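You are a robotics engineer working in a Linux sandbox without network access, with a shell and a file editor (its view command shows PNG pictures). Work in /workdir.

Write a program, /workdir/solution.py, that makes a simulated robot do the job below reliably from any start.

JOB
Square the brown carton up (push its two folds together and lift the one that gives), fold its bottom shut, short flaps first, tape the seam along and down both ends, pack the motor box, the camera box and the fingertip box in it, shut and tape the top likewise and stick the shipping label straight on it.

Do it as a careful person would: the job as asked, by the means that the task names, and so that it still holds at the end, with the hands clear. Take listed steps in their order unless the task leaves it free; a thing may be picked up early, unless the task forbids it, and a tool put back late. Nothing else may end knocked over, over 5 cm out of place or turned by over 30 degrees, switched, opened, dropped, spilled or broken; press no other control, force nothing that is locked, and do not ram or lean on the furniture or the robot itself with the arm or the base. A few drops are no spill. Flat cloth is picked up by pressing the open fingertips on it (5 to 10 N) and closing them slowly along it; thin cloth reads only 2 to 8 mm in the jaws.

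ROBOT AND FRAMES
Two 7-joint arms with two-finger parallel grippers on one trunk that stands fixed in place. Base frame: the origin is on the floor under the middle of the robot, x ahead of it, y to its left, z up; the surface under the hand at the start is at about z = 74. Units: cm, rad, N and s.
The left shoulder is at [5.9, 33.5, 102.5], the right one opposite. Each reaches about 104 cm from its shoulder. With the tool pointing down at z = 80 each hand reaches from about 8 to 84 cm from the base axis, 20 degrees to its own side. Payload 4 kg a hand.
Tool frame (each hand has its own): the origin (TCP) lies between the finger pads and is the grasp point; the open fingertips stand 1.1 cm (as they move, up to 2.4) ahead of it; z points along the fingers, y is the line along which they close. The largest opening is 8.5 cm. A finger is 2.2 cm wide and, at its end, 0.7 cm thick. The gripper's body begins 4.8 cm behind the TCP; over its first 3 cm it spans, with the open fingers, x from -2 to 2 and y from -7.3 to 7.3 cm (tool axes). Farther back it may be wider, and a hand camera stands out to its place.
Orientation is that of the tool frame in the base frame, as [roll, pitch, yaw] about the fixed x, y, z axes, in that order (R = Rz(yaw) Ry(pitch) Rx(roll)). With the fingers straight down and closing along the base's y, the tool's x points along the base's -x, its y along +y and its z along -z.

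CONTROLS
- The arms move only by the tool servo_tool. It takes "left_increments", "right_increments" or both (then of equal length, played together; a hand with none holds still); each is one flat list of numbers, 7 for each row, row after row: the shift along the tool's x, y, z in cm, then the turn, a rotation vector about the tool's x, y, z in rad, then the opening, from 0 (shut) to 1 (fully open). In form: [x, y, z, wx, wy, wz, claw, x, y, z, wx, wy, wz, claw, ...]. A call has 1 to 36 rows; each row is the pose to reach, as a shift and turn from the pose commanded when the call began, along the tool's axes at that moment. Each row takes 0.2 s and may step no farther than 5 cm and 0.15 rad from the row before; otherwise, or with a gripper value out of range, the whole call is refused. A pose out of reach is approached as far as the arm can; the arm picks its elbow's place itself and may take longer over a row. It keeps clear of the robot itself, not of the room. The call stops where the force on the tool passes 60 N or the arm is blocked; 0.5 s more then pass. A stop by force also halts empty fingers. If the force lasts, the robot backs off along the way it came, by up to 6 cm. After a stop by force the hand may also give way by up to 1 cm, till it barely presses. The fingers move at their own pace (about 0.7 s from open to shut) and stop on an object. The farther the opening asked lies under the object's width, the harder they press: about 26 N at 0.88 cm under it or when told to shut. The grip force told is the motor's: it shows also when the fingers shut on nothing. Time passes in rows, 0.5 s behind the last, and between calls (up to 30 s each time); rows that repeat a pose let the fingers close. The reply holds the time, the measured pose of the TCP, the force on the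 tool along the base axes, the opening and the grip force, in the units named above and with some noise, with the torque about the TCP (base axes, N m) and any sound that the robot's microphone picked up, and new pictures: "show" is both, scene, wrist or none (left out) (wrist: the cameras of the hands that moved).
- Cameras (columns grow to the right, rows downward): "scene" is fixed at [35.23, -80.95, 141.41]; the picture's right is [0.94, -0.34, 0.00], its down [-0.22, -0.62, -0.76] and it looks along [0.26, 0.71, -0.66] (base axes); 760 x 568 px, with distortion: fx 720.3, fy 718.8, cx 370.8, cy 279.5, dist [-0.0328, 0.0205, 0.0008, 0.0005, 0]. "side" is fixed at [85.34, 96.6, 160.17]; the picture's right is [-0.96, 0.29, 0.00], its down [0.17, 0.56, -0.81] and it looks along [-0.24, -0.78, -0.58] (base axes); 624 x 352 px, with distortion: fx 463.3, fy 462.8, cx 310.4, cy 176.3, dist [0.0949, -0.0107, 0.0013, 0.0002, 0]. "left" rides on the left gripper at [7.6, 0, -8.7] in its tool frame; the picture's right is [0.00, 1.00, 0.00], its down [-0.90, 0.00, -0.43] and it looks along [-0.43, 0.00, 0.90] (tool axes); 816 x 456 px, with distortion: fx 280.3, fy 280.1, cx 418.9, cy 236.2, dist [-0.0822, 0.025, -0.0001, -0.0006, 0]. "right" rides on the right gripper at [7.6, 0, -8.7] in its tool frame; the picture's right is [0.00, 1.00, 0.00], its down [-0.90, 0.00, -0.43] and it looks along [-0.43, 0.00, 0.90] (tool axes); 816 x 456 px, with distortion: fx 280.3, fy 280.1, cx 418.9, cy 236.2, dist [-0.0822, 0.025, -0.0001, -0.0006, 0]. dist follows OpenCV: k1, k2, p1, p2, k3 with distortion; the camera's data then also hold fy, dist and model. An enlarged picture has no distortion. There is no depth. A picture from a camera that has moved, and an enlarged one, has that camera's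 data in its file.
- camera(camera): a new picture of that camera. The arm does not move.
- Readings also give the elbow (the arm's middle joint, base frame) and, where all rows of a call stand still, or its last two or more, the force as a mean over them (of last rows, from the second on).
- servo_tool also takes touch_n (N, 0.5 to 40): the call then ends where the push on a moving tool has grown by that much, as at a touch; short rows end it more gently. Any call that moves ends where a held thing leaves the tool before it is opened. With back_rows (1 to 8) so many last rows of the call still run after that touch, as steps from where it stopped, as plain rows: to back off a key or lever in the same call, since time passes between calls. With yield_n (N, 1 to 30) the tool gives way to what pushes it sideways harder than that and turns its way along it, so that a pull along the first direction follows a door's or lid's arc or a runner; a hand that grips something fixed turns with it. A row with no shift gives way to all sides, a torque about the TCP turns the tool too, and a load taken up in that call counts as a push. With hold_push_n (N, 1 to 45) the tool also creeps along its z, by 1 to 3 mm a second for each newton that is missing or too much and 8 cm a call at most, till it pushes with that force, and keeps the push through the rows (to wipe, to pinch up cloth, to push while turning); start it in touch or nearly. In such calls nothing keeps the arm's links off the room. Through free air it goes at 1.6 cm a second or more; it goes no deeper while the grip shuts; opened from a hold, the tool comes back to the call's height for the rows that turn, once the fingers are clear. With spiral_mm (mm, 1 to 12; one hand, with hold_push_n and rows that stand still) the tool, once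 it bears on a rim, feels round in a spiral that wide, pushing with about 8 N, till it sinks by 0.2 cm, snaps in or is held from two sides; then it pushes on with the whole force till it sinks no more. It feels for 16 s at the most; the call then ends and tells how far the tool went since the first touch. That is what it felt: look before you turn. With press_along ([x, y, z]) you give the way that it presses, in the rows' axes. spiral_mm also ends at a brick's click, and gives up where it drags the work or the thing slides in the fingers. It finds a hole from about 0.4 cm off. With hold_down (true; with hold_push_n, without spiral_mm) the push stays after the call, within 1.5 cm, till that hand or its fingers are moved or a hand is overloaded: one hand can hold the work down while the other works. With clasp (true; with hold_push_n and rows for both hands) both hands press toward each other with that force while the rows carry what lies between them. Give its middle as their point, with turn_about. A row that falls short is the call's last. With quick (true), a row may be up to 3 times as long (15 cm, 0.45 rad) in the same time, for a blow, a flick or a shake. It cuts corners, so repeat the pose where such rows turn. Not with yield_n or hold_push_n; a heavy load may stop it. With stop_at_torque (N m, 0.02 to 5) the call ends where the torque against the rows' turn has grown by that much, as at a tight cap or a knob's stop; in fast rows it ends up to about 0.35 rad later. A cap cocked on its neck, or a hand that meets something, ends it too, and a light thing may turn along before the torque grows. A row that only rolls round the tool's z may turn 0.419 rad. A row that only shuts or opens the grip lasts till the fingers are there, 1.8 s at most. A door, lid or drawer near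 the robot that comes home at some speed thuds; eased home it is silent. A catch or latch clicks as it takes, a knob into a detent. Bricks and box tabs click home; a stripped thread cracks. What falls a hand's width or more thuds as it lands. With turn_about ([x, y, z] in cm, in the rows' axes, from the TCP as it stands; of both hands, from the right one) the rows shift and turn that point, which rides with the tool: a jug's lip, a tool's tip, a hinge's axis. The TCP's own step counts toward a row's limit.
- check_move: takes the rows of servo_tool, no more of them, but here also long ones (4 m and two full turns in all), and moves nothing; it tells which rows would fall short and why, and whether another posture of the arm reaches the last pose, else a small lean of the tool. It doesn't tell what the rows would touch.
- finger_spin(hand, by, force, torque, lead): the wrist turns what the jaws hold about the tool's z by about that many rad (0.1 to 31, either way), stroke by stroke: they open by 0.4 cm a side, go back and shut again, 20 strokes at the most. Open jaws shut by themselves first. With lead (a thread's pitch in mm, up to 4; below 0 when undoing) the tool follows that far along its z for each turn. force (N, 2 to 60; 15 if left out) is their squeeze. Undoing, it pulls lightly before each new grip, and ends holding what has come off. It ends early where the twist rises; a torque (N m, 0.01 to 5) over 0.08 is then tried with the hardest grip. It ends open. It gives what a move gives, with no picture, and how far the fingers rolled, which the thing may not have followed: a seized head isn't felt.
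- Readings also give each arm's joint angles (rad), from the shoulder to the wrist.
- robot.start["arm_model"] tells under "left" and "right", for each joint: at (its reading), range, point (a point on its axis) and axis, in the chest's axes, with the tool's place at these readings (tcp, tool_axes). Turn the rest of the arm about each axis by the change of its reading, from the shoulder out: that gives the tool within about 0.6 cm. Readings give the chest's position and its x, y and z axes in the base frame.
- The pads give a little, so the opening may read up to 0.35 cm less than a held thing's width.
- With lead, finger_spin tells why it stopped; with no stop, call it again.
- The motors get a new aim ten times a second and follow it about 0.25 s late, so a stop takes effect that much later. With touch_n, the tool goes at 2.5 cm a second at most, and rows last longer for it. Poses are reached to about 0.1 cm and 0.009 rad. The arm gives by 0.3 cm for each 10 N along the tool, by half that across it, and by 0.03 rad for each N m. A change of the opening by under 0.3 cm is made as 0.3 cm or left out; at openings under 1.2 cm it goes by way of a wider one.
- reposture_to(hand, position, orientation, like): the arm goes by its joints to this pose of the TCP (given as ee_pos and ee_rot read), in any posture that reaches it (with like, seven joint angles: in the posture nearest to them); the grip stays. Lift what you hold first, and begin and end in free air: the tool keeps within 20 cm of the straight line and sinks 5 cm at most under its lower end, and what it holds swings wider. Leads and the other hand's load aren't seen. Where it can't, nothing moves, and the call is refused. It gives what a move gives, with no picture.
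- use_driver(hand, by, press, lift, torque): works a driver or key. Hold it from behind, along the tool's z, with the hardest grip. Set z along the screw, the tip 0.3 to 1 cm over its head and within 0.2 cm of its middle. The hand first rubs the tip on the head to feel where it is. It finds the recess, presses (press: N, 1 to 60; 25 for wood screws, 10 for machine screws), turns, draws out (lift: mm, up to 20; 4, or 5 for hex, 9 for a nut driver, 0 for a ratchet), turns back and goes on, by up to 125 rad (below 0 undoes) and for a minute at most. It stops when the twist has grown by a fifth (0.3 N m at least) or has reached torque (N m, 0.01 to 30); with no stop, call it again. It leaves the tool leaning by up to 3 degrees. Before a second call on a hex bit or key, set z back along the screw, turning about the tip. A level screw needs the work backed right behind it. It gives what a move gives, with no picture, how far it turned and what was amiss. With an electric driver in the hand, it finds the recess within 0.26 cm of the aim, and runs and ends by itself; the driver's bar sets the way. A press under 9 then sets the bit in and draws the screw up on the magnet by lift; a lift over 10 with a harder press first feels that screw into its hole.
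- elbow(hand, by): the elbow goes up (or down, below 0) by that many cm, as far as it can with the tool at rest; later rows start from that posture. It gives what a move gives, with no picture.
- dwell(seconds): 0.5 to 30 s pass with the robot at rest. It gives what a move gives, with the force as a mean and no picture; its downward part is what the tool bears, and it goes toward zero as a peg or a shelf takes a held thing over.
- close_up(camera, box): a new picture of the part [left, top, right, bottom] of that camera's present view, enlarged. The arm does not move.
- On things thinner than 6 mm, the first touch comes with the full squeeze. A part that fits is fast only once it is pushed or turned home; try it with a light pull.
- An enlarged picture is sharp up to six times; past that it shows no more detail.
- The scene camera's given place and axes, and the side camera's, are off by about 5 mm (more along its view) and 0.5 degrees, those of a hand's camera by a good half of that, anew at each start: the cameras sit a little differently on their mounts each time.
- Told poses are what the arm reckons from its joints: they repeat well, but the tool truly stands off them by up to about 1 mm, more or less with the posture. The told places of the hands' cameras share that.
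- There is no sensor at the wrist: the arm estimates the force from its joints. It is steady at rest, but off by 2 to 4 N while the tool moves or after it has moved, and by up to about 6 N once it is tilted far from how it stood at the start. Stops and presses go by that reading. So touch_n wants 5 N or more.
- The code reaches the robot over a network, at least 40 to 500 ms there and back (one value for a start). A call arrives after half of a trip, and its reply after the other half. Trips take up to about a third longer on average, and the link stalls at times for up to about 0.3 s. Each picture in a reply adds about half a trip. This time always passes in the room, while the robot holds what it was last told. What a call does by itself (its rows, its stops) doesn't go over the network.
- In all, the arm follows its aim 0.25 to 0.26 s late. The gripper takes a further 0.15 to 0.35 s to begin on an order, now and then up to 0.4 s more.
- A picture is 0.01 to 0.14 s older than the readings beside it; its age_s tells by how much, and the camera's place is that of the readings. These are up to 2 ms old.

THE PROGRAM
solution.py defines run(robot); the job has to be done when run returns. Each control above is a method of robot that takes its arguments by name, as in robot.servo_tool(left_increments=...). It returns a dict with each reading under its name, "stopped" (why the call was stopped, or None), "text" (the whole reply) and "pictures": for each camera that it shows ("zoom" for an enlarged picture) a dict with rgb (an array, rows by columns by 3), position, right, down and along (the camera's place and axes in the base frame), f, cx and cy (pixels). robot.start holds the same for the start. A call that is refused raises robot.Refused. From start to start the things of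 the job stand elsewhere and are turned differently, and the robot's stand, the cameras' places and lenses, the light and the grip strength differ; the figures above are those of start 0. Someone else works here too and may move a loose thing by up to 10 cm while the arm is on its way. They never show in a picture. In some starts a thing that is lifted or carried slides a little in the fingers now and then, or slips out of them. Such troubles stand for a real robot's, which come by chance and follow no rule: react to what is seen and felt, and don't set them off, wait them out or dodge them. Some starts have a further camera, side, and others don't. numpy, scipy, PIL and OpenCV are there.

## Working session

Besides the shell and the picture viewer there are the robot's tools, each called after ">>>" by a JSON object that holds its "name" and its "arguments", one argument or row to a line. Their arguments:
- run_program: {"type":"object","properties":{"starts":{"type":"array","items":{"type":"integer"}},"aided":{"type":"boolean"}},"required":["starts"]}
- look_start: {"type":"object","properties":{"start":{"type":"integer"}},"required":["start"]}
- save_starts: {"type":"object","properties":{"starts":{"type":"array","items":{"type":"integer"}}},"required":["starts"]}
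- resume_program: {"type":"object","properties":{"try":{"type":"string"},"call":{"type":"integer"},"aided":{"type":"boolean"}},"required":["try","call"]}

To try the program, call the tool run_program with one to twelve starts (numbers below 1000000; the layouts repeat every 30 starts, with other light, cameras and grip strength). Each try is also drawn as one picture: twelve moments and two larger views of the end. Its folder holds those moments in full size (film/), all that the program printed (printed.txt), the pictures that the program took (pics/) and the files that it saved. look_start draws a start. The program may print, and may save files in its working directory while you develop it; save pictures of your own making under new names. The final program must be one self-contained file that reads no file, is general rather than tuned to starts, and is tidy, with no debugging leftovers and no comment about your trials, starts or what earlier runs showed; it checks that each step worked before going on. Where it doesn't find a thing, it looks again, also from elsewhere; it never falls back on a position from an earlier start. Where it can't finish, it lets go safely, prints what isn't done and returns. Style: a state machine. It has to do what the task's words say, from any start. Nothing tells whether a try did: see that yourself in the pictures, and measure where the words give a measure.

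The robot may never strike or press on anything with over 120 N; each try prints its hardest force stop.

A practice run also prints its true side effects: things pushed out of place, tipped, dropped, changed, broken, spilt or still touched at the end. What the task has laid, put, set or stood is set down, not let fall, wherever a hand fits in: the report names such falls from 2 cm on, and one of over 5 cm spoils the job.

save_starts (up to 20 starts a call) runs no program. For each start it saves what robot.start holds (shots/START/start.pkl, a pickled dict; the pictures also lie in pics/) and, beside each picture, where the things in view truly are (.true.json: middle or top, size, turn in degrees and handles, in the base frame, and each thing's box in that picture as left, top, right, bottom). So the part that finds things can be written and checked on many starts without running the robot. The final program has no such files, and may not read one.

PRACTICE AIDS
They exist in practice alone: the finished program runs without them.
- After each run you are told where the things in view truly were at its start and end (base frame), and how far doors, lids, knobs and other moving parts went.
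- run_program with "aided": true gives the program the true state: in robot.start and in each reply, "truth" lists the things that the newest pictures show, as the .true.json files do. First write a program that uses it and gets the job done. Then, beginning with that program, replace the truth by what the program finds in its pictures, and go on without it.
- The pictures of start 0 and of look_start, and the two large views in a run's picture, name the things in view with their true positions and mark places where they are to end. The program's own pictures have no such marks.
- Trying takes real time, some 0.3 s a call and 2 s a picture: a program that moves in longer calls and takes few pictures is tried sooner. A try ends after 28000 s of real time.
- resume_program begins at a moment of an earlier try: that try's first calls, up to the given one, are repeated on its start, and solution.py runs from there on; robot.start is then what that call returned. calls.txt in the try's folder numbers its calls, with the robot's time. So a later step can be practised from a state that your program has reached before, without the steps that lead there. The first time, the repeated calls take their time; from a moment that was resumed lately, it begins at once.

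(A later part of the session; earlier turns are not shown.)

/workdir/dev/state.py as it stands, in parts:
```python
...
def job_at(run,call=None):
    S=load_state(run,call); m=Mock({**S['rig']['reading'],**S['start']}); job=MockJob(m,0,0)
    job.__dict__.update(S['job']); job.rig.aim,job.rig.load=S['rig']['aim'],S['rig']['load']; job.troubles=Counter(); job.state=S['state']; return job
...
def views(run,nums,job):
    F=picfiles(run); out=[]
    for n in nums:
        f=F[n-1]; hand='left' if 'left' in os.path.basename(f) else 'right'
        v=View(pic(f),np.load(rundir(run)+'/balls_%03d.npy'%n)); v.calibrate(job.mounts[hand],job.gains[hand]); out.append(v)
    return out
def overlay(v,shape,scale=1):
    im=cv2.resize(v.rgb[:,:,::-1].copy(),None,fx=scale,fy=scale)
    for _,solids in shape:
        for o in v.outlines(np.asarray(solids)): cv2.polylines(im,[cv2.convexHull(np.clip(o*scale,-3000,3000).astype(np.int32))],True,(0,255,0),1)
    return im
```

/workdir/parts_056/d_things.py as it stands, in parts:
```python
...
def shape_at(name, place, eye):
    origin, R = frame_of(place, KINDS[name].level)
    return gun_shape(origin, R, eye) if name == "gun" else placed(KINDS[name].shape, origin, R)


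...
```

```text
start 94: the program ran to its end; ended at 1128 s after 472 calls; force stops 0; side effects: none; picture: runs/056_start94/film.png
truly, at the start (base frame, cm): brown carton middle [45.9, -9.4, 74.2], turned -106.0 degrees; motor box middle [41.4, 39.0, 76.0], turned -169.0 degrees; brown carton inside top [41.6, -8.2, 83.4], turned -106.0 degrees; camera box middle [37.5, 28.1, 75.7], turned 19.0 degrees; fingertip box middle [34.8, 16.7, 75.5], turned -3.0 degrees; shipping label middle [47.4, 17.9, 81.5], turned -88.0 degrees; label feeder middle [50.0, 18.0, 77.7], turned -88.0 degrees; brown carton left top flap middle [55.3, -10.2, 74.9], turned to 0.0 degrees (shut 90.0, open 0.0); brown carton front top flap middle [55.2, -12.1, 74.2], turned to 0.0 degrees (shut 90.0, open 0.0); masking tape middle [53.5, 37.0, 75.2], turned -90.0 degrees; brown carton left wall middle [46.4, -7.6, 74.9], turned to 2.0 degrees (shut 90.0, open 0.0); brown carton back top flap middle [50.1, -29.6, 75.2], turned to 0.0 degrees (shut 90.0, open 0.0); brown carton back wall middle [40.8, -26.9, 75.2], turned to 178.0 degrees (shut 90.0, open 0.0); brown carton right top flap middle [49.2, -31.3, 74.5], turned to -0.0 degrees (shut 90.0, open 0.0); brown carton right wall middle [40.2, -28.7, 74.5], turned to 2.0 degrees (shut 90.0, open 0.0); brown carton left bottom flap middle [37.5, -5.0, 74.9], turned to 0.0 degrees (shut 90.0, open 0.0)
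truly, at the end (base frame, cm): brown carton middle [57.8, -9.6, 79.2], turned -75.0 degrees; motor box middle [51.8, -7.8, 76.7], turned 15.0 degrees; brown carton inside top [48.9, -12.0, 74.8], turned -75.0 degrees; camera box middle [44.0, -9.9, 76.5], turned -165.0 degrees; fingertip box middle [48.0, -15.8, 76.2], turned 15.0 degrees; shipping label middle [47.4, 17.9, 81.5], turned -88.0 degrees; red tape gun middle [45.9, -49.6, 76.9], turned 9.0 degrees; masking tape middle [53.5, 37.0, 75.2], turned -90.0 degrees; brown carton right top flap middle [50.6, -18.6, 83.9], turned to 90.0 degrees (shut 90.0, open 0.0); pen pot middle [47.5, -67.0, 78.9], turned -90.0 degrees; brown carton right wall middle [51.9, -23.0, 79.2], turned to 88.7 degrees (shut 90.0, open 0.0); brown carton back top flap middle [44.5, -13.6, 84.3], turned to 90.3 degrees (shut 90.0, open 0.0)
truly, parts that move: brown carton left top flap turns from 90 (shut) to 0 (open) degrees: 0 at the start, 0 to 112.6 on the way, 90 at the end; brown carton front top flap turns from 90 (shut) to 0 (open) degrees: 0 at the start, 0 to 90.3 on the way, 90.2 at the end; brown carton left wall turns from 90 (shut) to 0 (open) degrees: 2 at the start, 2 to 135 on the way, 88.7 at the end; brown carton back top flap turns from 90 (shut) to 0 (open) degrees: 0 at the start, 0 to 90.4 on the way, 90.3 at the end; brown carton back wall turns from 90 (shut) to 0 (open) degrees: 178 at the start, 45 to 178 on the way, 91.3 at the end; brown carton right top flap turns from 90 (shut) to 0 (open) degrees: -0 at the start, -0 to 112.6 on the way, 90 at the end; brown carton right wall turns from 90 (shut) to 0 (open) degrees: 2 at the start, 2 to 135 on the way, 88.7 at the end; brown carton left bottom flap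 turns from 90 (shut) to 0 (open) degrees: 0 at the start, 0 to 160 on the way, 89.8 at the end
take_label: the label has been moved
take_label: there is no place to work on the carton
take_label: there is no place to work on the carton
take_label: there is no place to work on the carton
Not done: stick the label on.

start 90: the program ran to its end; ended at 1370 s after 561 calls; force stops 0; side effects: packing pen pot was pushed out of place; picture: runs/056_start90/film.png
truly, at the start (base frame, cm): brown carton middle [61.8, -15.9, 74.2], turned -95.0 degrees; motor box middle [43.8, 5.2, 76.0], turned -66.0 degrees; brown carton inside top [57.3, -15.5, 83.4], turned -95.0 degrees; camera box middle [43.2, 29.3, 75.7], turned -32.0 degrees; fingertip box middle [45.1, 17.0, 75.5], turned 45.0 degrees; shipping label middle [65.6, 15.8, 81.5], turned -83.0 degrees; brown carton left bottom flap middle [52.7, -13.2, 74.9], turned to 0.0 degrees (shut 90.0, open 0.0); brown carton front bottom flap middle [52.1, -15.0, 74.2], turned to 0.0 degrees (shut 90.0, open 0.0); brown carton back bottom flap middle [50.6, -33.2, 75.2], turned to 0.0 degrees (shut 90.0, open 0.0); label feeder middle [68.2, 16.1, 77.7], turned -83.0 degrees; brown carton right bottom flap middle [50.8, -35.1, 74.5], turned to -0.0 degrees (shut 90.0, open 0.0); brown carton left wall middle [62.0, -14.0, 74.9], turned to 2.0 degrees (shut 90.0, open 0.0); masking tape middle [63.5, 32.0, 75.2], turned -90.0 degrees; brown carton back wall middle [60.2, -34.0, 75.2], turned to 178.0 degrees (shut 90.0, open 0.0); brown carton right wall middle [60.0, -35.9, 74.5], turned to 2.0 degrees (shut 90.0, open 0.0); brown carton left top flap middle [71.2, -14.8, 74.9], turned to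 0.0 degrees (shut 90.0, open 0.0)
truly, at the end (base frame, cm): brown carton middle [57.5, -15.5, 79.2], turned -74.0 degrees; motor box middle [51.2, -13.9, 76.7], turned 17.0 degrees; brown carton inside top [48.6, -18.1, 74.8], turned -74.0 degrees; camera box middle [43.9, -16.1, 76.5], turned 17.0 degrees; fingertip box middle [51.4, -20.7, 76.2], turned 17.0 degrees; shipping label middle [52.0, -17.2, 84.5], turned -163.0 degrees; brown carton right top flap middle [50.4, -24.5, 83.9], turned to 89.9 degrees (shut 90.0, open 0.0); brown carton right wall middle [51.8, -29.0, 79.2], turned to 88.9 degrees (shut 90.0, open 0.0); brown carton back top flap middle [44.2, -19.7, 84.3], turned to 90.1 degrees (shut 90.0, open 0.0); red tape gun middle [55.8, -54.6, 76.9], turned 11.0 degrees; brown carton back wall middle [39.8, -21.0, 79.2], turned to 91.1 degrees (shut 90.0, open 0.0); brown carton front top flap middle [53.0, -16.8, 84.3], turned to 90.2 degrees (shut 90.0, open 0.0); brown carton left top flap middle [46.8, -11.9, 83.9], turned to 89.9 degrees (shut 90.0, open 0.0); masking tape middle [63.5, 32.0, 75.2], turned -90.0 degrees
truly, parts that move: brown carton left bottom flap turns from 90 (shut) to 0 (open) degrees: 0 at the start, 0 to 157.8 on the way, 89.7 at the end; brown carton front bottom flap turns from 90 (shut) to 0 (open) degrees: 0 at the start, -0.1 to 90.5 on the way, 90 at the end; brown carton back bottom flap turns from 90 (shut) to 0 (open) degrees: 0 at the start, 0 to 90.5 on the way, 90 at the end; brown carton right bottom flap turns from 90 (shut) to 0 (open) degrees: -0 at the start, -0 to 163.6 on the way, 89.7 at the end; brown carton left wall turns from 90 (shut) to 0 (open) degrees: 2 at the start, 2 to 135 on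 the way, 88.9 at the end; brown carton back wall turns from 90 (shut) to 0 (open) degrees: 178 at the start, 45 to 178 on the way, 91.1 at the end; brown carton right wall turns from 90 (shut) to 0 (open) degrees: 2 at the start, 2 to 135 on the way, 88.9 at the end; brown carton left top flap turns from 90 (shut) to 0 (open) degrees: 0 at the start, 0 to 110.3 on the way, 89.9 at the end
return_gun: stopped (right hand): the held thing left the tool; the commanded pose is now the measured one
The gun has slipped from the jaws.
The carton is packed, taped and labelled.

start 93: the program ran to its end; ended at 1217 s after 538 calls; force stops 0; side effects: none; picture: runs/056_start93/film.png
truly, at the start (base frame, cm): brown carton middle [59.2, -23.9, 74.2], turned -88.0 degrees; motor box middle [39.1, 3.6, 76.0], turned -106.0 degrees; brown carton inside top [54.7, -24.1, 83.4], turned -88.0 degrees; camera box middle [43.4, 16.1, 75.7], turned 116.0 degrees; fingertip box middle [51.5, -2.5, 75.5], turned 63.0 degrees; shipping label middle [64.0, 3.0, 81.5], turned -90.0 degrees; brown carton back bottom flap middle [50.2, -42.5, 75.2], turned to 0.0 degrees (shut 90.0, open 0.0); brown carton right bottom flap middle [50.6, -44.4, 74.5], turned to -0.0 degrees (shut 90.0, open 0.0); brown carton back wall middle [59.9, -42.1, 75.2], turned to 178.0 degrees (shut 90.0, open 0.0); brown carton right wall middle [59.9, -44.0, 74.5], turned to 2.0 degrees (shut 90.0, open 0.0); brown carton front bottom flap middle [49.5, -24.3, 74.2], turned to 0.0 degrees (shut 90.0, open 0.0); brown carton left bottom flap middle [49.8, -22.4, 74.9], turned to 0.0 degrees (shut 90.0, open 0.0); label feeder middle [66.6, 3.0, 77.7], turned -90.0 degrees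; brown carton back top flap middle [69.5, -41.7, 75.2], turned to 0.0 degrees (shut 90.0, open 0.0); brown carton left wall middle [59.1, -22.0, 74.9], turned to 2.0 degrees (shut 90.0, open 0.0); brown carton right top flap middle [69.2, -43.7, 74.5], turned to -0.0 degrees (shut 90.0, open 0.0)
truly, at the end (base frame, cm): brown carton middle [59.2, -20.4, 79.2], turned -69.0 degrees; motor box middle [53.1, -18.9, 76.7], turned -160.0 degrees; brown carton inside top [50.5, -23.7, 74.8], turned -69.0 degrees; camera box middle [45.1, -22.1, 76.5], turned 21.0 degrees; fingertip box middle [49.7, -27.4, 76.2], turned 20.0 degrees; shipping label middle [53.7, -22.6, 84.5], turned -159.0 degrees; brown carton right top flap middle [52.9, -30.1, 83.9], turned to 89.9 degrees (shut 90.0, open 0.0); brown carton back top flap middle [46.4, -25.9, 84.3], turned to 90.1 degrees (shut 90.0, open 0.0); brown carton right wall middle [54.6, -34.4, 79.2], turned to 88.3 degrees (shut 90.0, open 0.0); brown carton back wall middle [42.0, -27.5, 79.2], turned to 91.7 degrees (shut 90.0, open 0.0); brown carton front top flap middle [54.9, -22.0, 84.3], turned to 90.1 degrees (shut 90.0, open 0.0); brown carton left top flap middle [48.4, -17.8, 83.9], turned to 89.9 degrees (shut 90.0, open 0.0); red tape gun middle [55.8, -64.6, 76.9], turned 9.0 degrees; brown carton back bottom flap middle [46.4, -25.9, 74.2], turned to 90.0 degrees (shut 90.0, open 0.0)
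truly, parts that move: brown carton back bottom flap turns from 90 (shut) to 0 (open) degrees: 0 at the start, 0 to 90.3 on the way, 90 at the end; brown carton right bottom flap turns from 90 (shut) to 0 (open) degrees: -0 at the start, -0 to 166.2 on the way, 89.7 at the end; brown carton back wall turns from 90 (shut) to 0 (open) degrees: 178 at the start, 45 to 178 on the way, 91.7 at the end; brown carton right wall turns from 90 (shut) to 0 (open) degrees: 2 at the start, 2 to 135 on the way, 88.3 at the end; brown carton front bottom flap turns from 90 (shut) to 0 (open) degrees: 0 at the start, 0 to 90.3 on the way, 90 at the end; brown carton left bottom flap turns from 90 (shut) to 0 (open) degrees: 0 at the start, 0 to 154.3 on the way, 89.7 at the end; brown carton back top flap turns from 90 (shut) to 0 (open) degrees: 0 at the start, -0.5 to 90.3 on the way, 90.1 at the end; brown carton left wall turns from 90 (shut) to 0 (open) degrees: 2 at the start, 2 to 135 on the way, 88.3 at the end
The motor box has slipped from the jaws.
The fingertip box has slipped from the jaws.
The fingertip box has slipped from the jaws.
The carton is packed, taped and labelled.

start 91: the program ran to its end; ended at 1146 s after 479 calls; force stops 0; side effects: none; picture: runs/056_start91/film.png
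truly, at the start (base frame, cm): brown carton middle [38.8, -23.9, 74.2], turned -76.0 degrees; motor box middle [30.2, 0.0, 76.0], turned -42.0 degrees; brown carton inside top [34.5, -25.0, 83.4], turned -76.0 degrees; camera box middle [30.6, 15.7, 75.7], turned 136.0 degrees; fingertip box middle [39.3, 7.1, 75.5], turned 89.0 degrees; shipping label middle [51.6, 5.5, 81.5], turned -98.0 degrees; label feeder middle [54.1, 5.2, 77.7], turned -98.0 degrees; masking tape middle [48.5, 22.0, 75.2], turned -90.0 degrees; brown carton back wall middle [43.3, -41.5, 75.2], turned to 178.0 degrees (shut 90.0, open 0.0); brown carton back top flap middle [52.7, -39.1, 75.2], turned to 0.0 degrees (shut 90.0, open 0.0); brown carton left wall middle [38.3, -22.0, 74.9], turned to 2.0 degrees (shut 90.0, open 0.0); brown carton left top flap middle [47.3, -19.7, 74.9], turned to 0.0 degrees (shut 90.0, open 0.0); brown carton front top flap middle [48.2, -21.5, 74.2], turned to 0.0 degrees (shut 90.0, open 0.0); leaflet middle [69.9, -33.0, 87.3], turned -90.0 degrees; brown carton right wall middle [43.8, -43.4, 74.5], turned to 2.0 degrees (shut 90.0, open 0.0); brown carton back bottom flap middle [34.0, -43.9, 75.2], turned to 0.0 degrees (shut 90.0, open 0.0)
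truly, at the end (base frame, cm): brown carton middle [52.9, -15.3, 79.2], turned -74.0 degrees; motor box middle [46.9, -14.1, 76.7], turned 17.0 degrees; brown carton inside top [44.0, -17.9, 74.8], turned -74.0 degrees; camera box middle [39.1, -16.4, 76.5], turned 16.0 degrees; fingertip box middle [43.2, -21.9, 76.2], turned 16.0 degrees; shipping label middle [51.6, 5.5, 81.5], turned -98.0 degrees; brown carton right top flap middle [45.8, -24.6, 83.9], turned to 90.0 degrees (shut 90.0, open 0.0); brown carton back top flap middle [39.7, -19.8, 84.3], turned to 90.2 degrees (shut 90.0, open 0.0); brown carton right wall middle [47.2, -29.0, 79.2], turned to 88.0 degrees (shut 90.0, open 0.0); red tape gun middle [41.0, -64.7, 76.9], turned 9.0 degrees; brown carton back wall middle [35.3, -21.1, 79.2], turned to 92.0 degrees (shut 90.0, open 0.0); brown carton front top flap middle [48.5, -16.6, 84.3], turned to 90.2 degrees (shut 90.0, open 0.0); masking tape middle [48.5, 22.0, 75.2], turned -90.0 degrees; brown carton left top flap middle [42.4, -11.9, 83.9], turned to 90.0 degrees (shut 90.0, open 0.0)
truly, parts that move: brown carton back wall turns from 90 (shut) to 0 (open) degrees: 178 at the start, 45 to 178 on the way, 92 at the end; brown carton back top flap turns from 90 (shut) to 0 (open) degrees: 0 at the start, -0.4 to 90.3 on the way, 90.2 at the end; brown carton left wall turns from 90 (shut) to 0 (open) degrees: 2 at the start, 2 to 135 on the way, 88 at the end; brown carton left top flap turns from 90 (shut) to 0 (open) degrees: 0 at the start, 0 to 112.9 on the way, 90 at the end; brown carton front top flap turns from 90 (shut) to 0 (open) degrees: 0 at the start, 0 to 90.3 on the way, 90.2 at the end; brown carton right wall turns from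 90 (shut) to 0 (open) degrees: 2 at the start, 2 to 135 on the way, 88 at the end; brown carton back bottom flap turns from 90 (shut) to 0 (open) degrees: 0 at the start, 0 to 90.4 on the way, 90 at the end; brown carton left bottom flap turns from 90 (shut) to 0 (open) degrees: 0 at the start, 0 to 159.5 on the way, 89.8 at the end
take_label: the label has been moved
take_label: there is no place to work on the carton
take_label: there is no place to work on the carton
take_label: there is no place to work on the carton
Not done: stick the label on.

start 101: the program ran to its end; ended at 1230 s after 567 calls; force stops 0; side effects: none; picture: runs/056_start101/film.png
truly, at the start (base frame, cm): brown carton middle [36.3, -21.3, 74.2], turned -92.0 degrees; motor box middle [33.4, 4.5, 76.0], turned 90.0 degrees; brown carton inside top [31.9, -21.1, 83.4], turned -92.0 degrees; camera box middle [41.6, 19.5, 75.7], turned 35.0 degrees; fingertip box middle [47.2, 9.6, 75.5], turned 7.0 degrees; shipping label middle [53.6, -2.2, 81.5], turned -95.0 degrees; brown carton back top flap middle [45.2, -39.9, 75.2], turned to 0.0 degrees (shut 90.0, open 0.0); brown carton front top flap middle [46.0, -21.7, 74.2], turned to 0.0 degrees (shut 90.0, open 0.0); brown carton left top flap middle [45.7, -19.8, 74.9], turned to 0.0 degrees (shut 90.0, open 0.0); brown carton right top flap middle [44.8, -41.8, 74.5], turned to -0.0 degrees (shut 90.0, open 0.0); leaflet middle [81.1, -28.6, 87.3], turned -91.0 degrees; brown carton back wall middle [35.6, -39.5, 75.2], turned to 178.0 degrees (shut 90.0, open 0.0); brown carton left wall middle [36.4, -19.4, 74.9], turned to 2.0 degrees (shut 90.0, open 0.0); label feeder middle [56.1, -2.4, 77.7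], turned -95.0 degrees; brown carton right wall middle [35.5, -41.4, 74.5], turned to 2.0 degrees (shut 90.0, open 0.0); masking tape middle [53.5, 22.0, 75.2], turned -90.0 degrees
truly, at the end (base frame, cm): brown carton middle [57.9, -26.2, 79.2], turned -76.0 degrees; motor box middle [51.9, -24.6, 76.7], turned 14.0 degrees; camera box middle [44.2, -26.3, 76.5], turned -167.0 degrees; fingertip box middle [47.8, -32.1, 76.2], turned 14.0 degrees; shipping label middle [52.3, -27.4, 84.5], turned -166.0 degrees; brown carton right top flap middle [50.5, -35.0, 83.9], turned to 89.9 degrees (shut 90.0, open 0.0); brown carton back top flap middle [44.5, -30.0, 84.3], turned to 90.1 degrees (shut 90.0, open 0.0); brown carton right wall middle [51.7, -39.5, 79.2], turned to 88.8 degrees (shut 90.0, open 0.0); brown carton front top flap middle [53.5, -27.3, 84.3], turned to 90.2 degrees (shut 90.0, open 0.0); brown carton back wall middle [40.0, -31.1, 79.2], turned to 91.2 degrees (shut 90.0, open 0.0); brown carton left top flap middle [47.4, -22.3, 83.9], turned to 89.9 degrees (shut 90.0, open 0.0); red tape gun middle [46.2, -64.6, 76.9], turned 9.0 degrees; brown carton back bottom flap middle [44.5, -30.0, 74.2], turned to 90.0 degrees (shut 90.0, open 0.0); brown carton left wall middle [46.2, -17.8, 79.2], turned to 88.8 degrees (shut 90.0, open 0.0); brown carton front bottom flap middle [53.5, -27.3, 74.2], turned to 90.0 degrees (shut 90.0, open 0.0); brown carton left bottom flap middle [47.4, -22.3, 74.5], turned to 89.7 degrees (shut 90.0, open 0.0)
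truly, parts that move: brown carton back top flap turns from 90 (shut) to 0 (open) degrees: 0 at the start, -0.2 to 90.4 on the way, 90.1 at the end; brown carton front top flap turns from 90 (shut) to 0 (open) degrees: 0 at the start, 0 to 90.3 on the way, 90.2 at the end; brown carton left top flap turns from 90 (shut) to 0 (open) degrees: 0 at the start, 0 to 112.7 on the way, 89.9 at the end; brown carton right top flap turns from 90 (shut) to 0 (open) degrees: -0 at the start, -0 to 113.5 on the way, 89.9 at the end; brown carton back wall turns from 90 (shut) to 0 (open) degrees: 178 at the start, 45 to 178 on the way, 91.2 at the end; brown carton left wall turns from 90 (shut) to 0 (open) degrees: 2 at the start, 2 to 135 on the way, 88.8 at the end; brown carton right wall turns from 90 (shut) to 0 (open) degrees: 2 at the start, 2 to 135 on the way, 88.8 at the end; brown carton back bottom flap turns from 90 (shut) to 0 (open) degrees: 0 at the start, 0 to 90.4 on the way, 90 at the end
The carton is packed, taped and labelled.

start 111: the program ran to its end; ended at 1031 s after 466 calls; force stops 0; side effects: none; picture: runs/056_start111/film.png
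truly, at the start (base frame, cm): brown carton middle [47.5, -20.9, 74.2], turned -90.0 degrees; motor box middle [33.8, 16.3, 76.0], turned 133.0 degrees; brown carton inside top [43.0, -20.9, 83.4], turned -90.0 degrees; camera box middle [49.1, 10.2, 75.7], turned -54.0 degrees; fingertip box middle [47.2, -4.9, 75.5], turned 34.0 degrees; shipping label middle [59.0, 3.0, 81.5], turned -90.0 degrees; brown carton back top flap middle [57.2, -39.1, 75.2], turned to 0.0 degrees (shut 90.0, open 0.0); brown carton back wall middle [47.5, -39.1, 75.2], turned to 178.0 degrees (shut 90.0, open 0.0); brown carton right top flap middle [56.8, -41.0, 74.5], turned to -0.0 degrees (shut 90.0, open 0.0); brown carton front top flap middle [57.2, -20.9, 74.2], turned to 0.0 degrees (shut 90.0, open 0.0); brown carton right wall middle [47.5, -41.0, 74.5], turned to 2.0 degrees (shut 90.0, open 0.0); brown carton left top flap middle [56.8, -19.0, 74.9], turned to 0.0 degrees (shut 90.0, open 0.0); brown carton left wall middle [47.5, -19.0, 74.9], turned to 2.0 degrees (shut 90.0, open 0.0); brown carton back bottom flap middle [37.8, -39.1, 75.2], turned to 0.0 degrees (shut 90.0, open 0.0); brown carton right bottom flap middle [38.2, -41.0, 74.5], turned to -0.0 degrees (shut 90.0, open 0.0); brown carton left bottom flap middle [38.2, -19.0, 74.9], turned to 0.0 degrees (shut 90.0, open 0.0)
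truly, at the end (base frame, cm): brown carton middle [55.7, -22.4, 79.2], turned -80.0 degrees; motor box middle [50.0, -20.2, 76.7], turned -170.0 degrees; brown carton inside top [46.6, -24.0, 74.8], turned -80.0 degrees; camera box middle [41.7, -21.7, 76.5], turned -169.0 degrees; fingertip box middle [45.1, -27.8, 76.2], turned 11.0 degrees; shipping label middle [50.3, -23.7, 84.5], turned -170.0 degrees; brown carton right top flap middle [47.7, -30.8, 83.9], turned to 90.0 degrees (shut 90.0, open 0.0); brown carton back top flap middle [42.1, -25.4, 84.3], turned to 90.1 degrees (shut 90.0, open 0.0); brown carton right wall middle [48.6, -35.3, 79.2], turned to 88.2 degrees (shut 90.0, open 0.0); brown carton front top flap middle [51.2, -23.2, 84.3], turned to 90.2 degrees (shut 90.0, open 0.0); brown carton back wall middle [37.5, -26.2, 79.2], turned to 91.8 degrees (shut 90.0, open 0.0); brown carton left top flap middle [45.6, -17.8, 83.9], turned to 90.0 degrees (shut 90.0, open 0.0); red tape gun middle [51.0, -64.7, 76.9], turned 9.0 degrees; brown carton back bottom flap middle [42.1, -25.4, 74.2], turned to 90.0 degrees (shut 90.0, open 0.0)
truly, parts that move: brown carton back top flap turns from 90 (shut) to 0 (open) degrees: 0 at the start, 0 to 90.4 on the way, 90.1 at the end; brown carton back wall turns from 90 (shut) to 0 (open) degrees: 178 at the start, 45 to 178 on the way, 91.8 at the end; brown carton right top flap turns from 90 (shut) to 0 (open) degrees: -0 at the start, -0 to 113.8 on the way, 90 at the end; brown carton front top flap turns from 90 (shut) to 0 (open) degrees: 0 at the start, 0 to 90.3 on the way, 90.2 at the end; brown carton right wall turns from 90 (shut) to 0 (open) degrees: 2 at the start, 2 to 135 on the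 way, 88.2 at the end; brown carton left top flap turns from 90 (shut) to 0 (open) degrees: 0 at the start, 0 to 112.3 on the way, 90 at the end; brown carton left wall turns from 90 (shut) to 0 (open) degrees: 2 at the start, 2 to 135 on the way, 88.2 at the end; brown carton back bottom flap turns from 90 (shut) to 0 (open) degrees: 0 at the start, 0 to 90.4 on the way, 90 at the end
The carton is packed, taped and labelled.

start 113: the program ran to its end; ended at 1125 s after 480 calls; force stops 0; side effects: none; picture: runs/056_start113/film.png
truly, at the start (base frame, cm): motor box middle [48.2, -2.7, 76.0], turned -65.0 degrees; brown carton inside top [59.4, -22.9, 83.4], turned -124.0 degrees; camera box middle [46.5, 7.4, 75.7], turned -158.0 degrees; fingertip box middle [58.0, -3.4, 75.5], turned -127.0 degrees; shipping label middle [69.1, 2.2, 81.5], turned -81.0 degrees; brown carton back wall middle [53.0, -40.5, 75.2], turned to 178.0 degrees (shut 90.0, open 0.0); brown carton back bottom flap middle [44.9, -35.1, 75.2], turned to 0.0 degrees (shut 90.0, open 0.0); brown carton right wall middle [51.9, -42.1, 74.5], turned to 2.0 degrees (shut 90.0, open 0.0); brown carton right bottom flap middle [44.2, -36.9, 74.5], turned to -0.0 degrees (shut 90.0, open 0.0); brown carton back top flap middle [61.0, -45.9, 75.2], turned to 0.0 degrees (shut 90.0, open 0.0); brown carton right top flap middle [59.6, -47.2, 74.5], turned to -0.0 degrees (shut 90.0, open 0.0); brown carton front bottom flap middle [55.1, -20.0, 74.2], turned to 0.0 degrees (shut 90.0, open 0.0); brown carton left wall middle [64.2, -23.8, 74.9], turned to 2.0 degrees (shut 90.0, open 0.0); brown carton left bottom flap middle [56.5, -18.6, 74.9], turned to 0.0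 degrees (shut 90.0, open 0.0); red tape gun middle [60.9, -64.6, 76.9], turned 10.0 degrees; label feeder middle [71.7, 2.6, 77.7], turned -81.0 degrees
truly, at the end (base frame, cm): brown carton middle [61.6, -25.8, 79.2], turned -75.0 degrees; motor box middle [55.2, -24.0, 76.7], turned 16.0 degrees; brown carton inside top [52.7, -28.2, 74.8], turned -75.0 degrees; camera box middle [47.4, -26.0, 76.5], turned -164.0 degrees; fingertip box middle [51.6, -31.8, 76.2], turned -164.0 degrees; shipping label middle [56.3, -27.4, 84.5], turned -165.0 degrees; brown carton right top flap middle [54.4, -34.6, 83.9], turned to 89.9 degrees (shut 90.0, open 0.0); brown carton back top flap middle [48.2, -29.5, 84.3], turned to 90.1 degrees (shut 90.0, open 0.0); brown carton right wall middle [55.6, -39.0, 79.2], turned to 89.7 degrees (shut 90.0, open 0.0); brown carton back wall middle [43.7, -30.7, 79.2], turned to 90.3 degrees (shut 90.0, open 0.0); brown carton front top flap middle [57.2, -27.0, 84.3], turned to 90.1 degrees (shut 90.0, open 0.0); brown carton left top flap middle [51.0, -21.9, 83.9], turned to 89.9 degrees (shut 90.0, open 0.0); brown carton back bottom flap middle [48.2, -29.5, 74.2], turned to 90.0 degrees (shut 90.0, open 0.0); brown carton left wall middle [49.7, -17.5, 79.2], turned to 89.7 degrees (shut 90.0, open 0.0); red tape gun middle [60.9, -64.8, 76.9], turned 9.0 degrees; brown carton front bottom flap middle [57.2, -27.0, 74.2], turned to 90.0 degrees (shut 90.0, open 0.0)
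truly, parts that move: brown carton back wall turns from 90 (shut) to 0 (open) degrees: 178 at the start, 45 to 178 on the way, 90.3 at the end; brown carton back bottom flap turns from 90 (shut) to 0 (open) degrees: 0 at the start, 0 to 90.5 on the way, 90 at the end; brown carton right wall turns from 90 (shut) to 0 (open) degrees: 2 at the start, 2 to 135 on the way, 89.7 at the end; brown carton right bottom flap turns from 90 (shut) to 0 (open) degrees: -0 at the start, -0 to 158.9 on the way, 89.7 at the end; brown carton back top flap turns from 90 (shut) to 0 (open) degrees: 0 at the start, -0.2 to 90.3 on the way, 90.1 at the end; brown carton right top flap turns from 90 (shut) to 0 (open) degrees: -0 at the start, -0 to 113.8 on the way, 89.9 at the end; brown carton front bottom flap turns from 90 (shut) to 0 (open) degrees: 0 at the start, 0 to 90.5 on the way, 90 at the end; brown carton left wall turns from 90 (shut) to 0 (open) degrees: 2 at the start, 2 to 135 on the way, 89.7 at the end
The carton is packed, taped and labelled.

start 117: the program ran to its end; ended at 1160 s after 472 calls; force stops 0; side effects: none; picture: runs/056_start117/film.png
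truly, at the start (base frame, cm): brown carton middle [44.6, -20.9, 74.2], turned -87.0 degrees; motor box middle [28.1, 3.4, 76.0], turned 68.0 degrees; brown carton inside top [40.2, -21.1, 83.4], turned -87.0 degrees; camera box middle [37.2, 18.8, 75.7], turned 96.0 degrees; fingertip box middle [38.2, 2.0, 75.5], turned 56.0 degrees; shipping label middle [48.7, 6.4, 81.5], turned -80.0 degrees; label feeder middle [51.3, 6.8, 77.7], turned -80.0 degrees; brown carton back wall middle [45.6, -39.0, 75.2], turned to 178.0 degrees (shut 90.0, open 0.0); brown carton left wall middle [44.5, -18.9, 74.9], turned to 2.0 degrees (shut 90.0, open 0.0); brown carton back top flap middle [55.3, -38.5, 75.2], turned to 0.0 degrees (shut 90.0, open 0.0); brown carton back bottom flap middle [35.9, -39.5, 75.2], turned to 0.0 degrees (shut 90.0, open 0.0); masking tape middle [48.5, 22.0, 75.2], turned -90.0 degrees; brown carton left top flap middle [53.8, -18.4, 74.9], turned to 0.0 degrees (shut 90.0, open 0.0); brown carton left bottom flap middle [35.2, -19.4, 74.9], turned to 0.0 degrees (shut 90.0, open 0.0); brown carton front top flap middle [54.3, -20.3, 74.2], turned to 0.0 degrees (shut 90.0, open 0.0); brown carton front bottom flap middle [34.9, -21.4, 74.2], turned to 0.0 degrees (shut 90.0, open 0.0)
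truly, at the end (base frame, cm): brown carton middle [55.1, -21.9, 79.2], turned -78.0 degrees; motor box middle [49.1, -19.8, 76.7], turned 12.0 degrees; brown carton inside top [46.0, -23.8, 74.8], turned -78.0 degrees; camera box middle [41.1, -21.4, 76.5], turned 12.0 degrees; fingertip box middle [44.6, -27.6, 76.2], turned 12.0 degrees; shipping label middle [49.5, -23.4, 84.5], turned -168.0 degrees; brown carton right top flap middle [47.3, -30.6, 83.9], turned to 89.9 degrees (shut 90.0, open 0.0); brown carton back top flap middle [41.6, -25.4, 84.3], turned to 90.1 degrees (shut 90.0, open 0.0); brown carton right wall middle [48.4, -35.0, 79.2], turned to 87.9 degrees (shut 90.0, open 0.0); brown carton front top flap middle [50.6, -22.8, 84.3], turned to 90.2 degrees (shut 90.0, open 0.0); brown carton back wall middle [37.1, -26.3, 79.2], turned to 92.1 degrees (shut 90.0, open 0.0); red tape gun middle [40.7, -64.7, 76.9], turned 9.0 degrees; brown carton left top flap middle [44.9, -17.6, 83.9], turned to 89.9 degrees (shut 90.0, open 0.0); brown carton back bottom flap middle [41.6, -25.4, 74.2], turned to 90.0 degrees (shut 90.0, open 0.0); masking tape middle [48.5, 22.0, 75.2], turned -90.0 degrees
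truly, parts that move: brown carton back wall turns from 90 (shut) to 0 (open) degrees: 178 at the start, 45 to 178 on the way, 92.1 at the end; brown carton left wall turns from 90 (shut) to 0 (open) degrees: 2 at the start, 2 to 135 on the way, 87.9 at the end; brown carton back top flap turns from 90 (shut) to 0 (open) degrees: 0 at the start, -0.5 to 90.3 on the way, 90.1 at the end; brown carton back bottom flap turns from 90 (shut) to 0 (open) degrees: 0 at the start, -0.1 to 90.4 on the way, 90 at the end; brown carton left top flap turns from 90 (shut) to 0 (open) degrees: 0 at the start, 0 to 112 on the way, 89.9 at the end; brown carton left bottom flap turns from 90 (shut) to 0 (open) degrees: 0 at the start, 0 to 158.9 on the way, 89.7 at the end; brown carton front top flap turns from 90 (shut) to 0 (open) degrees: 0 at the start, 0 to 90.3 on the way, 90.2 at the end; brown carton front bottom flap turns from 90 (shut) to 0 (open) degrees: 0 at the start, -0.1 to 90.3 on the way, 90 at the end
The camera box has slipped from the jaws.
The carton is packed, taped and labelled.

start 114: the program ran to its end; ended at 1002 s after 452 calls; force stops 0; side effects: none; picture: runs/056_start114/film.png
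truly, at the start (base frame, cm): brown carton middle [49.0, -21.3, 74.2], turned -97.0 degrees; motor box middle [38.4, -3.6, 76.0], turned 33.0 degrees; brown carton inside top [44.6, -20.8, 83.4], turned -97.0 degrees; camera box middle [47.3, 10.3, 75.7], turned 52.0 degrees; fingertip box middle [36.6, 10.4, 75.5], turned 112.0 degrees; shipping label middle [58.0, 0.6, 81.5], turned -77.0 degrees; brown carton back wall middle [46.8, -39.4, 75.2], turned to 178.0 degrees (shut 90.0, open 0.0); brown carton back bottom flap middle [37.2, -38.2, 75.2], turned to 0.0 degrees (shut 90.0, open 0.0); brown carton right wall middle [46.6, -41.3, 74.5], turned to 2.0 degrees (shut 90.0, open 0.0); brown carton left wall middle [49.3, -19.4, 74.9], turned to 2.0 degrees (shut 90.0, open 0.0); brown carton right bottom flap middle [37.4, -40.1, 74.5], turned to -0.0 degrees (shut 90.0, open 0.0); brown carton left bottom flap middle [40.0, -18.3, 74.9], turned to 0.0 degrees (shut 90.0, open 0.0); brown carton front bottom flap middle [39.4, -20.1, 74.2], turned to 0.0 degrees (shut 90.0, open 0.0); brown carton back top flap middle [56.4, -40.6, 75.2], turned to 0.0 degrees (shut 90.0, open 0.0); label feeder middle [60.6, 1.2, 77.7], turned -77.0 degrees; brown carton right top flap middle [55.8, -42.4, 74.5], turned to -0.0 degrees (shut 90.0, open 0.0)
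truly, at the end (base frame, cm): brown carton middle [58.4, -24.0, 79.2], turned -78.0 degrees; motor box middle [52.3, -21.8, 76.7], turned 11.0 degrees; brown carton inside top [49.3, -25.9, 74.8], turned -78.0 degrees; camera box middle [44.6, -23.6, 76.5], turned 12.0 degrees; fingertip box middle [48.0, -29.6, 76.2], turned 12.0 degrees; shipping label middle [52.9, -25.2, 84.5], turned -168.0 degrees; brown carton right top flap middle [50.6, -32.7, 83.9], turned to 89.9 degrees (shut 90.0, open 0.0); brown carton back top flap middle [44.9, -27.5, 84.3], turned to 90.1 degrees (shut 90.0, open 0.0); brown carton right wall middle [51.7, -37.1, 79.2], turned to 87.9 degrees (shut 90.0, open 0.0); brown carton front top flap middle [53.9, -24.9, 84.3], turned to 90.2 degrees (shut 90.0, open 0.0); brown carton back wall middle [40.4, -28.5, 79.2], turned to 92.1 degrees (shut 90.0, open 0.0); brown carton left top flap middle [48.2, -19.8, 83.9], turned to 89.9 degrees (shut 90.0, open 0.0); brown carton right bottom flap middle [50.6, -32.7, 74.5], turned to 89.7 degrees (shut 90.0, open 0.0); red tape gun middle [50.9, -64.8, 76.9], turned 9.0 degrees; brown carton back bottom flap middle [44.9, -27.5, 74.2], turned to 90.0 degrees (shut 90.0, open 0.0); brown carton front bottom flap middle [53.9, -24.9, 74.2], turned to 90.0 degrees (shut 90.0, open 0.0)
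truly, parts that move: brown carton back wall turns from 90 (shut) to 0 (open) degrees: 178 at the start, 45 to 178 on the way, 92.1 at the end; brown carton back bottom flap turns from 90 (shut) to 0 (open) degrees: 0 at the start, 0 to 90.3 on the way, 90 at the end; brown carton right wall turns from 90 (shut) to 0 (open) degrees: 2 at the start, 2 to 135 on the way, 87.9 at the end; brown carton left wall turns from 90 (shut) to 0 (open) degrees: 2 at the start, 2 to 135 on the way, 87.9 at the end; brown carton right bottom flap turns from 90 (shut) to 0 (open) degrees: -0 at the start, -0 to 158.5 on the way, 89.7 at the end; brown carton left bottom flap turns from 90 (shut) to 0 (open) degrees: 0 at the start, 0 to 163.1 on the way, 89.7 at the end; brown carton front bottom flap turns from 90 (shut) to 0 (open) degrees: 0 at the start, 0 to 90.4 on the way, 90 at the end; brown carton back top flap turns from 90 (shut) to 0 (open) degrees: 0 at the start, 0 to 90.3 on the way, 90.1 at the end
The carton is packed, taped and labelled.
```

```bash
cd /workdir; for s in 94 91; do grep -E "^(==|[a-z]|  > (watch|station|see|plan|agree))|STOP|pic" runs/056_start$s/log.txt | cut -c1-150 | awk '/== take_label/{c++} c>=1' | head -18; echo; done
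```

```text
== take_label  call 451  t 1045  cpu 121
  #453 pic100 left
  > agreement 0.99 Place(47.5 17.9 2.2)
  > see label True Place(47.5 17.9 2.2) true None
  > plan left #6 cost 7.1
  #457 pic101 left
  > agreement 0.94 Place(79.5 -1.6 81.0)
  > see label True Place(79.5 -1.6 81.0) true None
take_label: the label has been moved
== take_label  call 459  t 1062  cpu 123
  #462 pic102 left
  > agreement 0.91 Place(89.8 -9.1 4.5)
  > see label True Place(89.8 -9.1 4.5) true None
  > station TROUBLE None
take_label: there is no place to work on the carton
== take_label  call 463  t 1088  cpu 138
  #465 pic103 left
  > agreement 0.98 Place(80.2 -31.6 34.0)

== take_label  call 455  t 1049  cpu 118
  #457 pic100 left
  > agreement 1.00 Place(51.5 5.5 -7.8)
  > see label True Place(51.5 5.5 -7.8) true None
  > plan left #6 cost 5.5
  #461 pic101 left
  > agreement 0.93 Place(68.3 -18.0 -51.0)
  > see label True Place(68.3 -18.0 -51.0) true None
take_label: the label has been moved
== take_label  call 463  t 1066  cpu 120
  #466 pic102 left
  > agreement 0.92 Place(58.5 27.9 -20.2)
  > see label True Place(58.5 27.9 -20.2) true None
  > station TROUBLE None
take_label: there is no place to work on the carton
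== take_label  call 467  t 1090  cpu 131
  #469 pic103 left
  > agreement 1.00 Place(89.0 32.9 -12.0)
```

```bash
cd /workdir; grep -E "^(==|[a-zA-Z]|  > (see_f|gun_grip|measure|plan))|STOP|heard: (thud|clat|kno)" runs/056_start90/log.txt | cut -c1-150 | awk '/== return_gun/{c++} c>=1' | head -50
```

```text
== return_gun  call 176  t 460  cpu 50
  > measure_grip True Grip(-6.2 0.7 44.6 0.0 -1.0)
  > plan right #0 cost 5.2
  > measure_grip True Grip(-6.2 0.9 44.2 0.0 -1.0)
  #186 487s return_gun:11 S r[50.1, -57.3, 77.4] F[1.0, -4.0, -1.0] w2.20 STOP stopped in row 14 (right hand): the force on the tool changed by as muc
== check_tape  call 188  t 491  cpu 52
== turn  call 196  t 507  cpu 54
  > plan left #24 cost 1.3
  > plan right #3 cost 0.9
  #210 546s carry:8 S l[44.1, -5.2, 83.5] F[2.0, 1.0, 0.0] w4.16 r[47.3, -34.8, 83.4] F[-0.0, 0.0, 1.0] w4.25 STOP stopped in row 3 (right hand): the 
== turn  call 212  t 549  cpu 60
  > plan left #20 cost 1.7
  > plan right #13 cost 2.2
== turn  call 227  t 600  cpu 67
== pack  call 233  t 614  cpu 67
  > plan right #12 cost 0.8
== stow  call 246  t 642  cpu 70
  > plan right #1 cost 3.7
  #253 658s set_down:5 S r[50.5, -13.5, 78.8] F[2.0, -1.0, 2.0] w4.49 STOP stopped in row 11 (right hand): the force on the tool changed by as much as
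== pack  call 256  t 662  cpu 72
  > plan left #13 cost 0.8
== stow  call 270  t 697  cpu 74
  > plan left #0 cost 4.7
  #277 711s set_down:5 S l[42.8, -16.1, 77.9] F[1.0, 1.0, 2.0] w4.99 STOP stopped in row 11 (left hand): the force on the tool changed by as much as w
== pack  call 280  t 715  cpu 76
  > plan right #1 cost 0.3
== stow  call 294  t 747  cpu 79
  > plan right #5 cost 2.9
  #301 759s set_down:5 S r[50.7, -20.4, 77.4] F[0.0, -1.0, 1.0] w4.00 STOP stopped in row 11 (right hand): the force on the tool changed by as much as
== pack  call 304  t 763  cpu 81
== fold_short  call 304  t 763  cpu 81
  > plan left #0 cost 0.8
  > plan right #0 cost 0.6
== fold_short  call 317  t 797  cpu 82
== fold_top  call 321  t 801  cpu 82
  > plan left #3 cost 3.5
  > plan right #0 cost 0.4
  > plan right #1 cost 0.8
== fold_top  call 338  t 858  cpu 85
== fetch_gun  call 342  t 873  cpu 85
  > gun_grip_at Grip(-5.8 0.5 45.0 0.0 -1.0)
  > plan right #0 cost 1.2
== tape  call 354  t 902  cpu 87
  > measure_grip True Grip(-6.5 1.0 67.0 0.0 -1.0)
== return_gun  call 355  t 902  cpu 87
  > measure_grip True Grip(-6.4 1.1 66.6 0.0 -1.0)
  > plan right #0 cost 3.3
  > measure_grip True Grip(-6.5 1.1 66.2 0.0 -1.0)
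  #362 915s return_gun:11 S r[49.9, -57.4, 78.3] F[2.0, -3.0, 0.0] w2.31 STOP stopped in row 12 (right hand): the force on the tool changed by as much
== fetch_gun  call 364  t 919  cpu 89
```

```bash
cd /workdir; grep -E "^(==|[a-zA-Z]|  > (see_f|gun_grip|measure|plan)|  #)" runs/056_start90/log.txt | cut -c1-135 | awk '/== fetch_gun  call 364/{c++} c>=1' | grep -v " tape:" | head -64; cat > tmp/h14.py <<'EOF'
exec(open('/workdir/dev/state.py').read())
ims=[]
for run,call in (('056_start94',451),('056_start91',455)):
    job=job_at(run,call); V=views(run,[101],job); p=job.places['label']
    ims.append(overlay(V[0],shape_at('label',p,V[0].position)))
cv2.imwrite('tmp/o.png',np.hstack(ims))
EOF
python3 tmp/h14.py
```

```text
== fetch_gun  call 364  t 919  cpu 89
  #365 925s look_for:3 repo r[45.2, -58.4, 96.4] F[1.0, -2.0, 2.0] w6.01 
  #366 pic92 right
  > gun_grip_at Grip(-5.8 0.5 45.0 0.0 -1.0)
  > plan right #0 cost 0.7
  #367 929s fetch_gun:17 repo r[50.5, -57.4, 89.4] F[1.0, -4.0, 4.0] w6.01 
  #368 930s fetch_gun:17 S r[50.5, -57.4, 89.4] F[1.0, -3.0, 3.0] w6.01 
  #369 931s fetch_gun:18 S r[50.6, -57.2, 82.4] F[1.0, -1.0, 2.0] w6.01 
  #370 pic93 right
  #371 935s fetch_gun:21 S r[50.7, -57.3, 77.4] F[-1.0, -0.0, 2.0] w6.01 
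  #372 937s fetch_gun:22 S r[50.7, -57.3, 77.4] F[-1.0, 0.0, 2.0] w2.20 
  #373 939s fetch_gun:26 S r[50.6, -57.4, 88.4] F[1.0, -2.0, -1.0] w2.20 
== tape  call 373  t 939  cpu 91
  #374 pic94 right
  > measure_grip True Grip(-5.8 0.7 44.2 0.0 -1.0)
  > plan left #5 cost 2.0
  > plan right #0 cost 3.1
  #380 pic95 left
  #384 pic96 right
  > measure_grip True Grip(-5.9 0.6 45.0 0.0 -1.0)
  > plan left #4 cost 0.5
  > plan left #6 cost 0.5
== return_gun  call 423  t 1054  cpu 93
  #424 pic97 right
  > measure_grip True Grip(-6.8 1.2 43.9 0.0 -1.0)
  > plan right #0 cost 4.5
  #425 1060s return_gun:6 repo r[51.9, -20.8, 116.5] F[1.0, -3.0, -4.0] w2.20 
  #426 1064s return_gun:6 repo r[46.3, -53.3, 107.9] F[2.0, -1.0, -2.0] w2.20 
  #427 1068s return_gun:6 repo r[49.7, -54.5, 91.1] F[1.0, -3.0, 3.0] w0.00 STOP stopped (right hand): the held thing left the tool; th
return_gun: stopped (right hand): the held thing left the tool; the commanded pose is now the measured one
The gun has slipped from the jaws.
  #428 1070s back_off:10 S r[48.4, -54.7, 108.7] F[-1.0, -3.0, 2.0] w0.00 
== return_gun  call 428  t 1070  cpu 95
  #429 pic98 right
  > measure_grip False Grip(-6.8 1.2 43.9 0.0 -1.0)
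== fetch_gun  call 429  t 1070  cpu 95
  #430 1072s look_for:3 repo r[48.2, -54.5, 96.4] F[0.0, -1.0, 0.0] w0.00 
  #431 pic99 right
  > see_fallen gun True Place(59.7 -64.0 33.3 -0.7 -3.0 180.0) true None
  #432 1081s look_for:9 repo r[59.7, -64.1, 96.9] F[3.0, -1.0, -0.0] w0.00 
  #433 pic100 right
  #434 1086s look_for:9 repo r[55.4, -65.1, 96.4] F[-0.0, -1.0, 1.0] w0.00 
  #435 pic101 right
  > see_fallen gun True Place(59.6 -63.8 33.6 -0.5 -3.0 179.4) true None
  > gun_grip_at None
  > plan right #3 cost 1.1
  #436 1091s pull_free:26 repo r[63.2, -62.6, 93.8] F[1.0, 0.0, 1.0] w0.00 
  #437 1092s pull_free:26 S r[63.2, -62.6, 93.8] F[1.0, 0.0, 0.0] w0.00 
  #438 pic102 right
  #439 1094s pull_free:28 S r[63.2, -62.6, 83.4] F[2.0, -2.0, -0.0] w0.00 
  #440 1096s pull_free:30 S r[63.3, -62.6, 82.2] F[3.0, -2.0, 6.0] w0.00 
  #441 1097s pull_free:31 S r[63.4, -62.6, 82.2] F[4.0, -1.0, 7.0] w0.00 
  #442 1099s pull_free:31 S r[63.4, -62.6, 82.2] F[4.0, -2.0, 8.0] w0.00 
  #443 1102s pull_free:31 S r[60.4, -52.1, 82.1] F[2.0, 0.0, 7.0] w0.00 
  #444 1104s pull_free:33 S r[60.4, -52.0, 93.9] F[0.0, 1.0, -0.0] w0.00 
== fetch_gun  call 444  t 1104  cpu 99
  #445 1106s look_for:3 repo r[56.2, -53.3, 99.5] F[-0.0, -0.0, -0.0] w0.00 
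  #446 pic103 right
  > see_fallen gun True Place(56.6 -53.9 41.2 -0.3 -2.6 182.5) true None
  #447 1111s look_for:9 repo r[58.1, -58.0, 96.8] F[3.0, -1.0, 0.0] w0.00 
  #448 pic104 right
  #449 1117s look_for:9 repo r[52.4, -55.0, 96.8] F[1.0, -1.0, -1.0] w0.00 
  #450 pic105 right
  > see_fallen gun True Place(56.7 -53.9 41.4 -0.3 -3.8 181.2) true None
```

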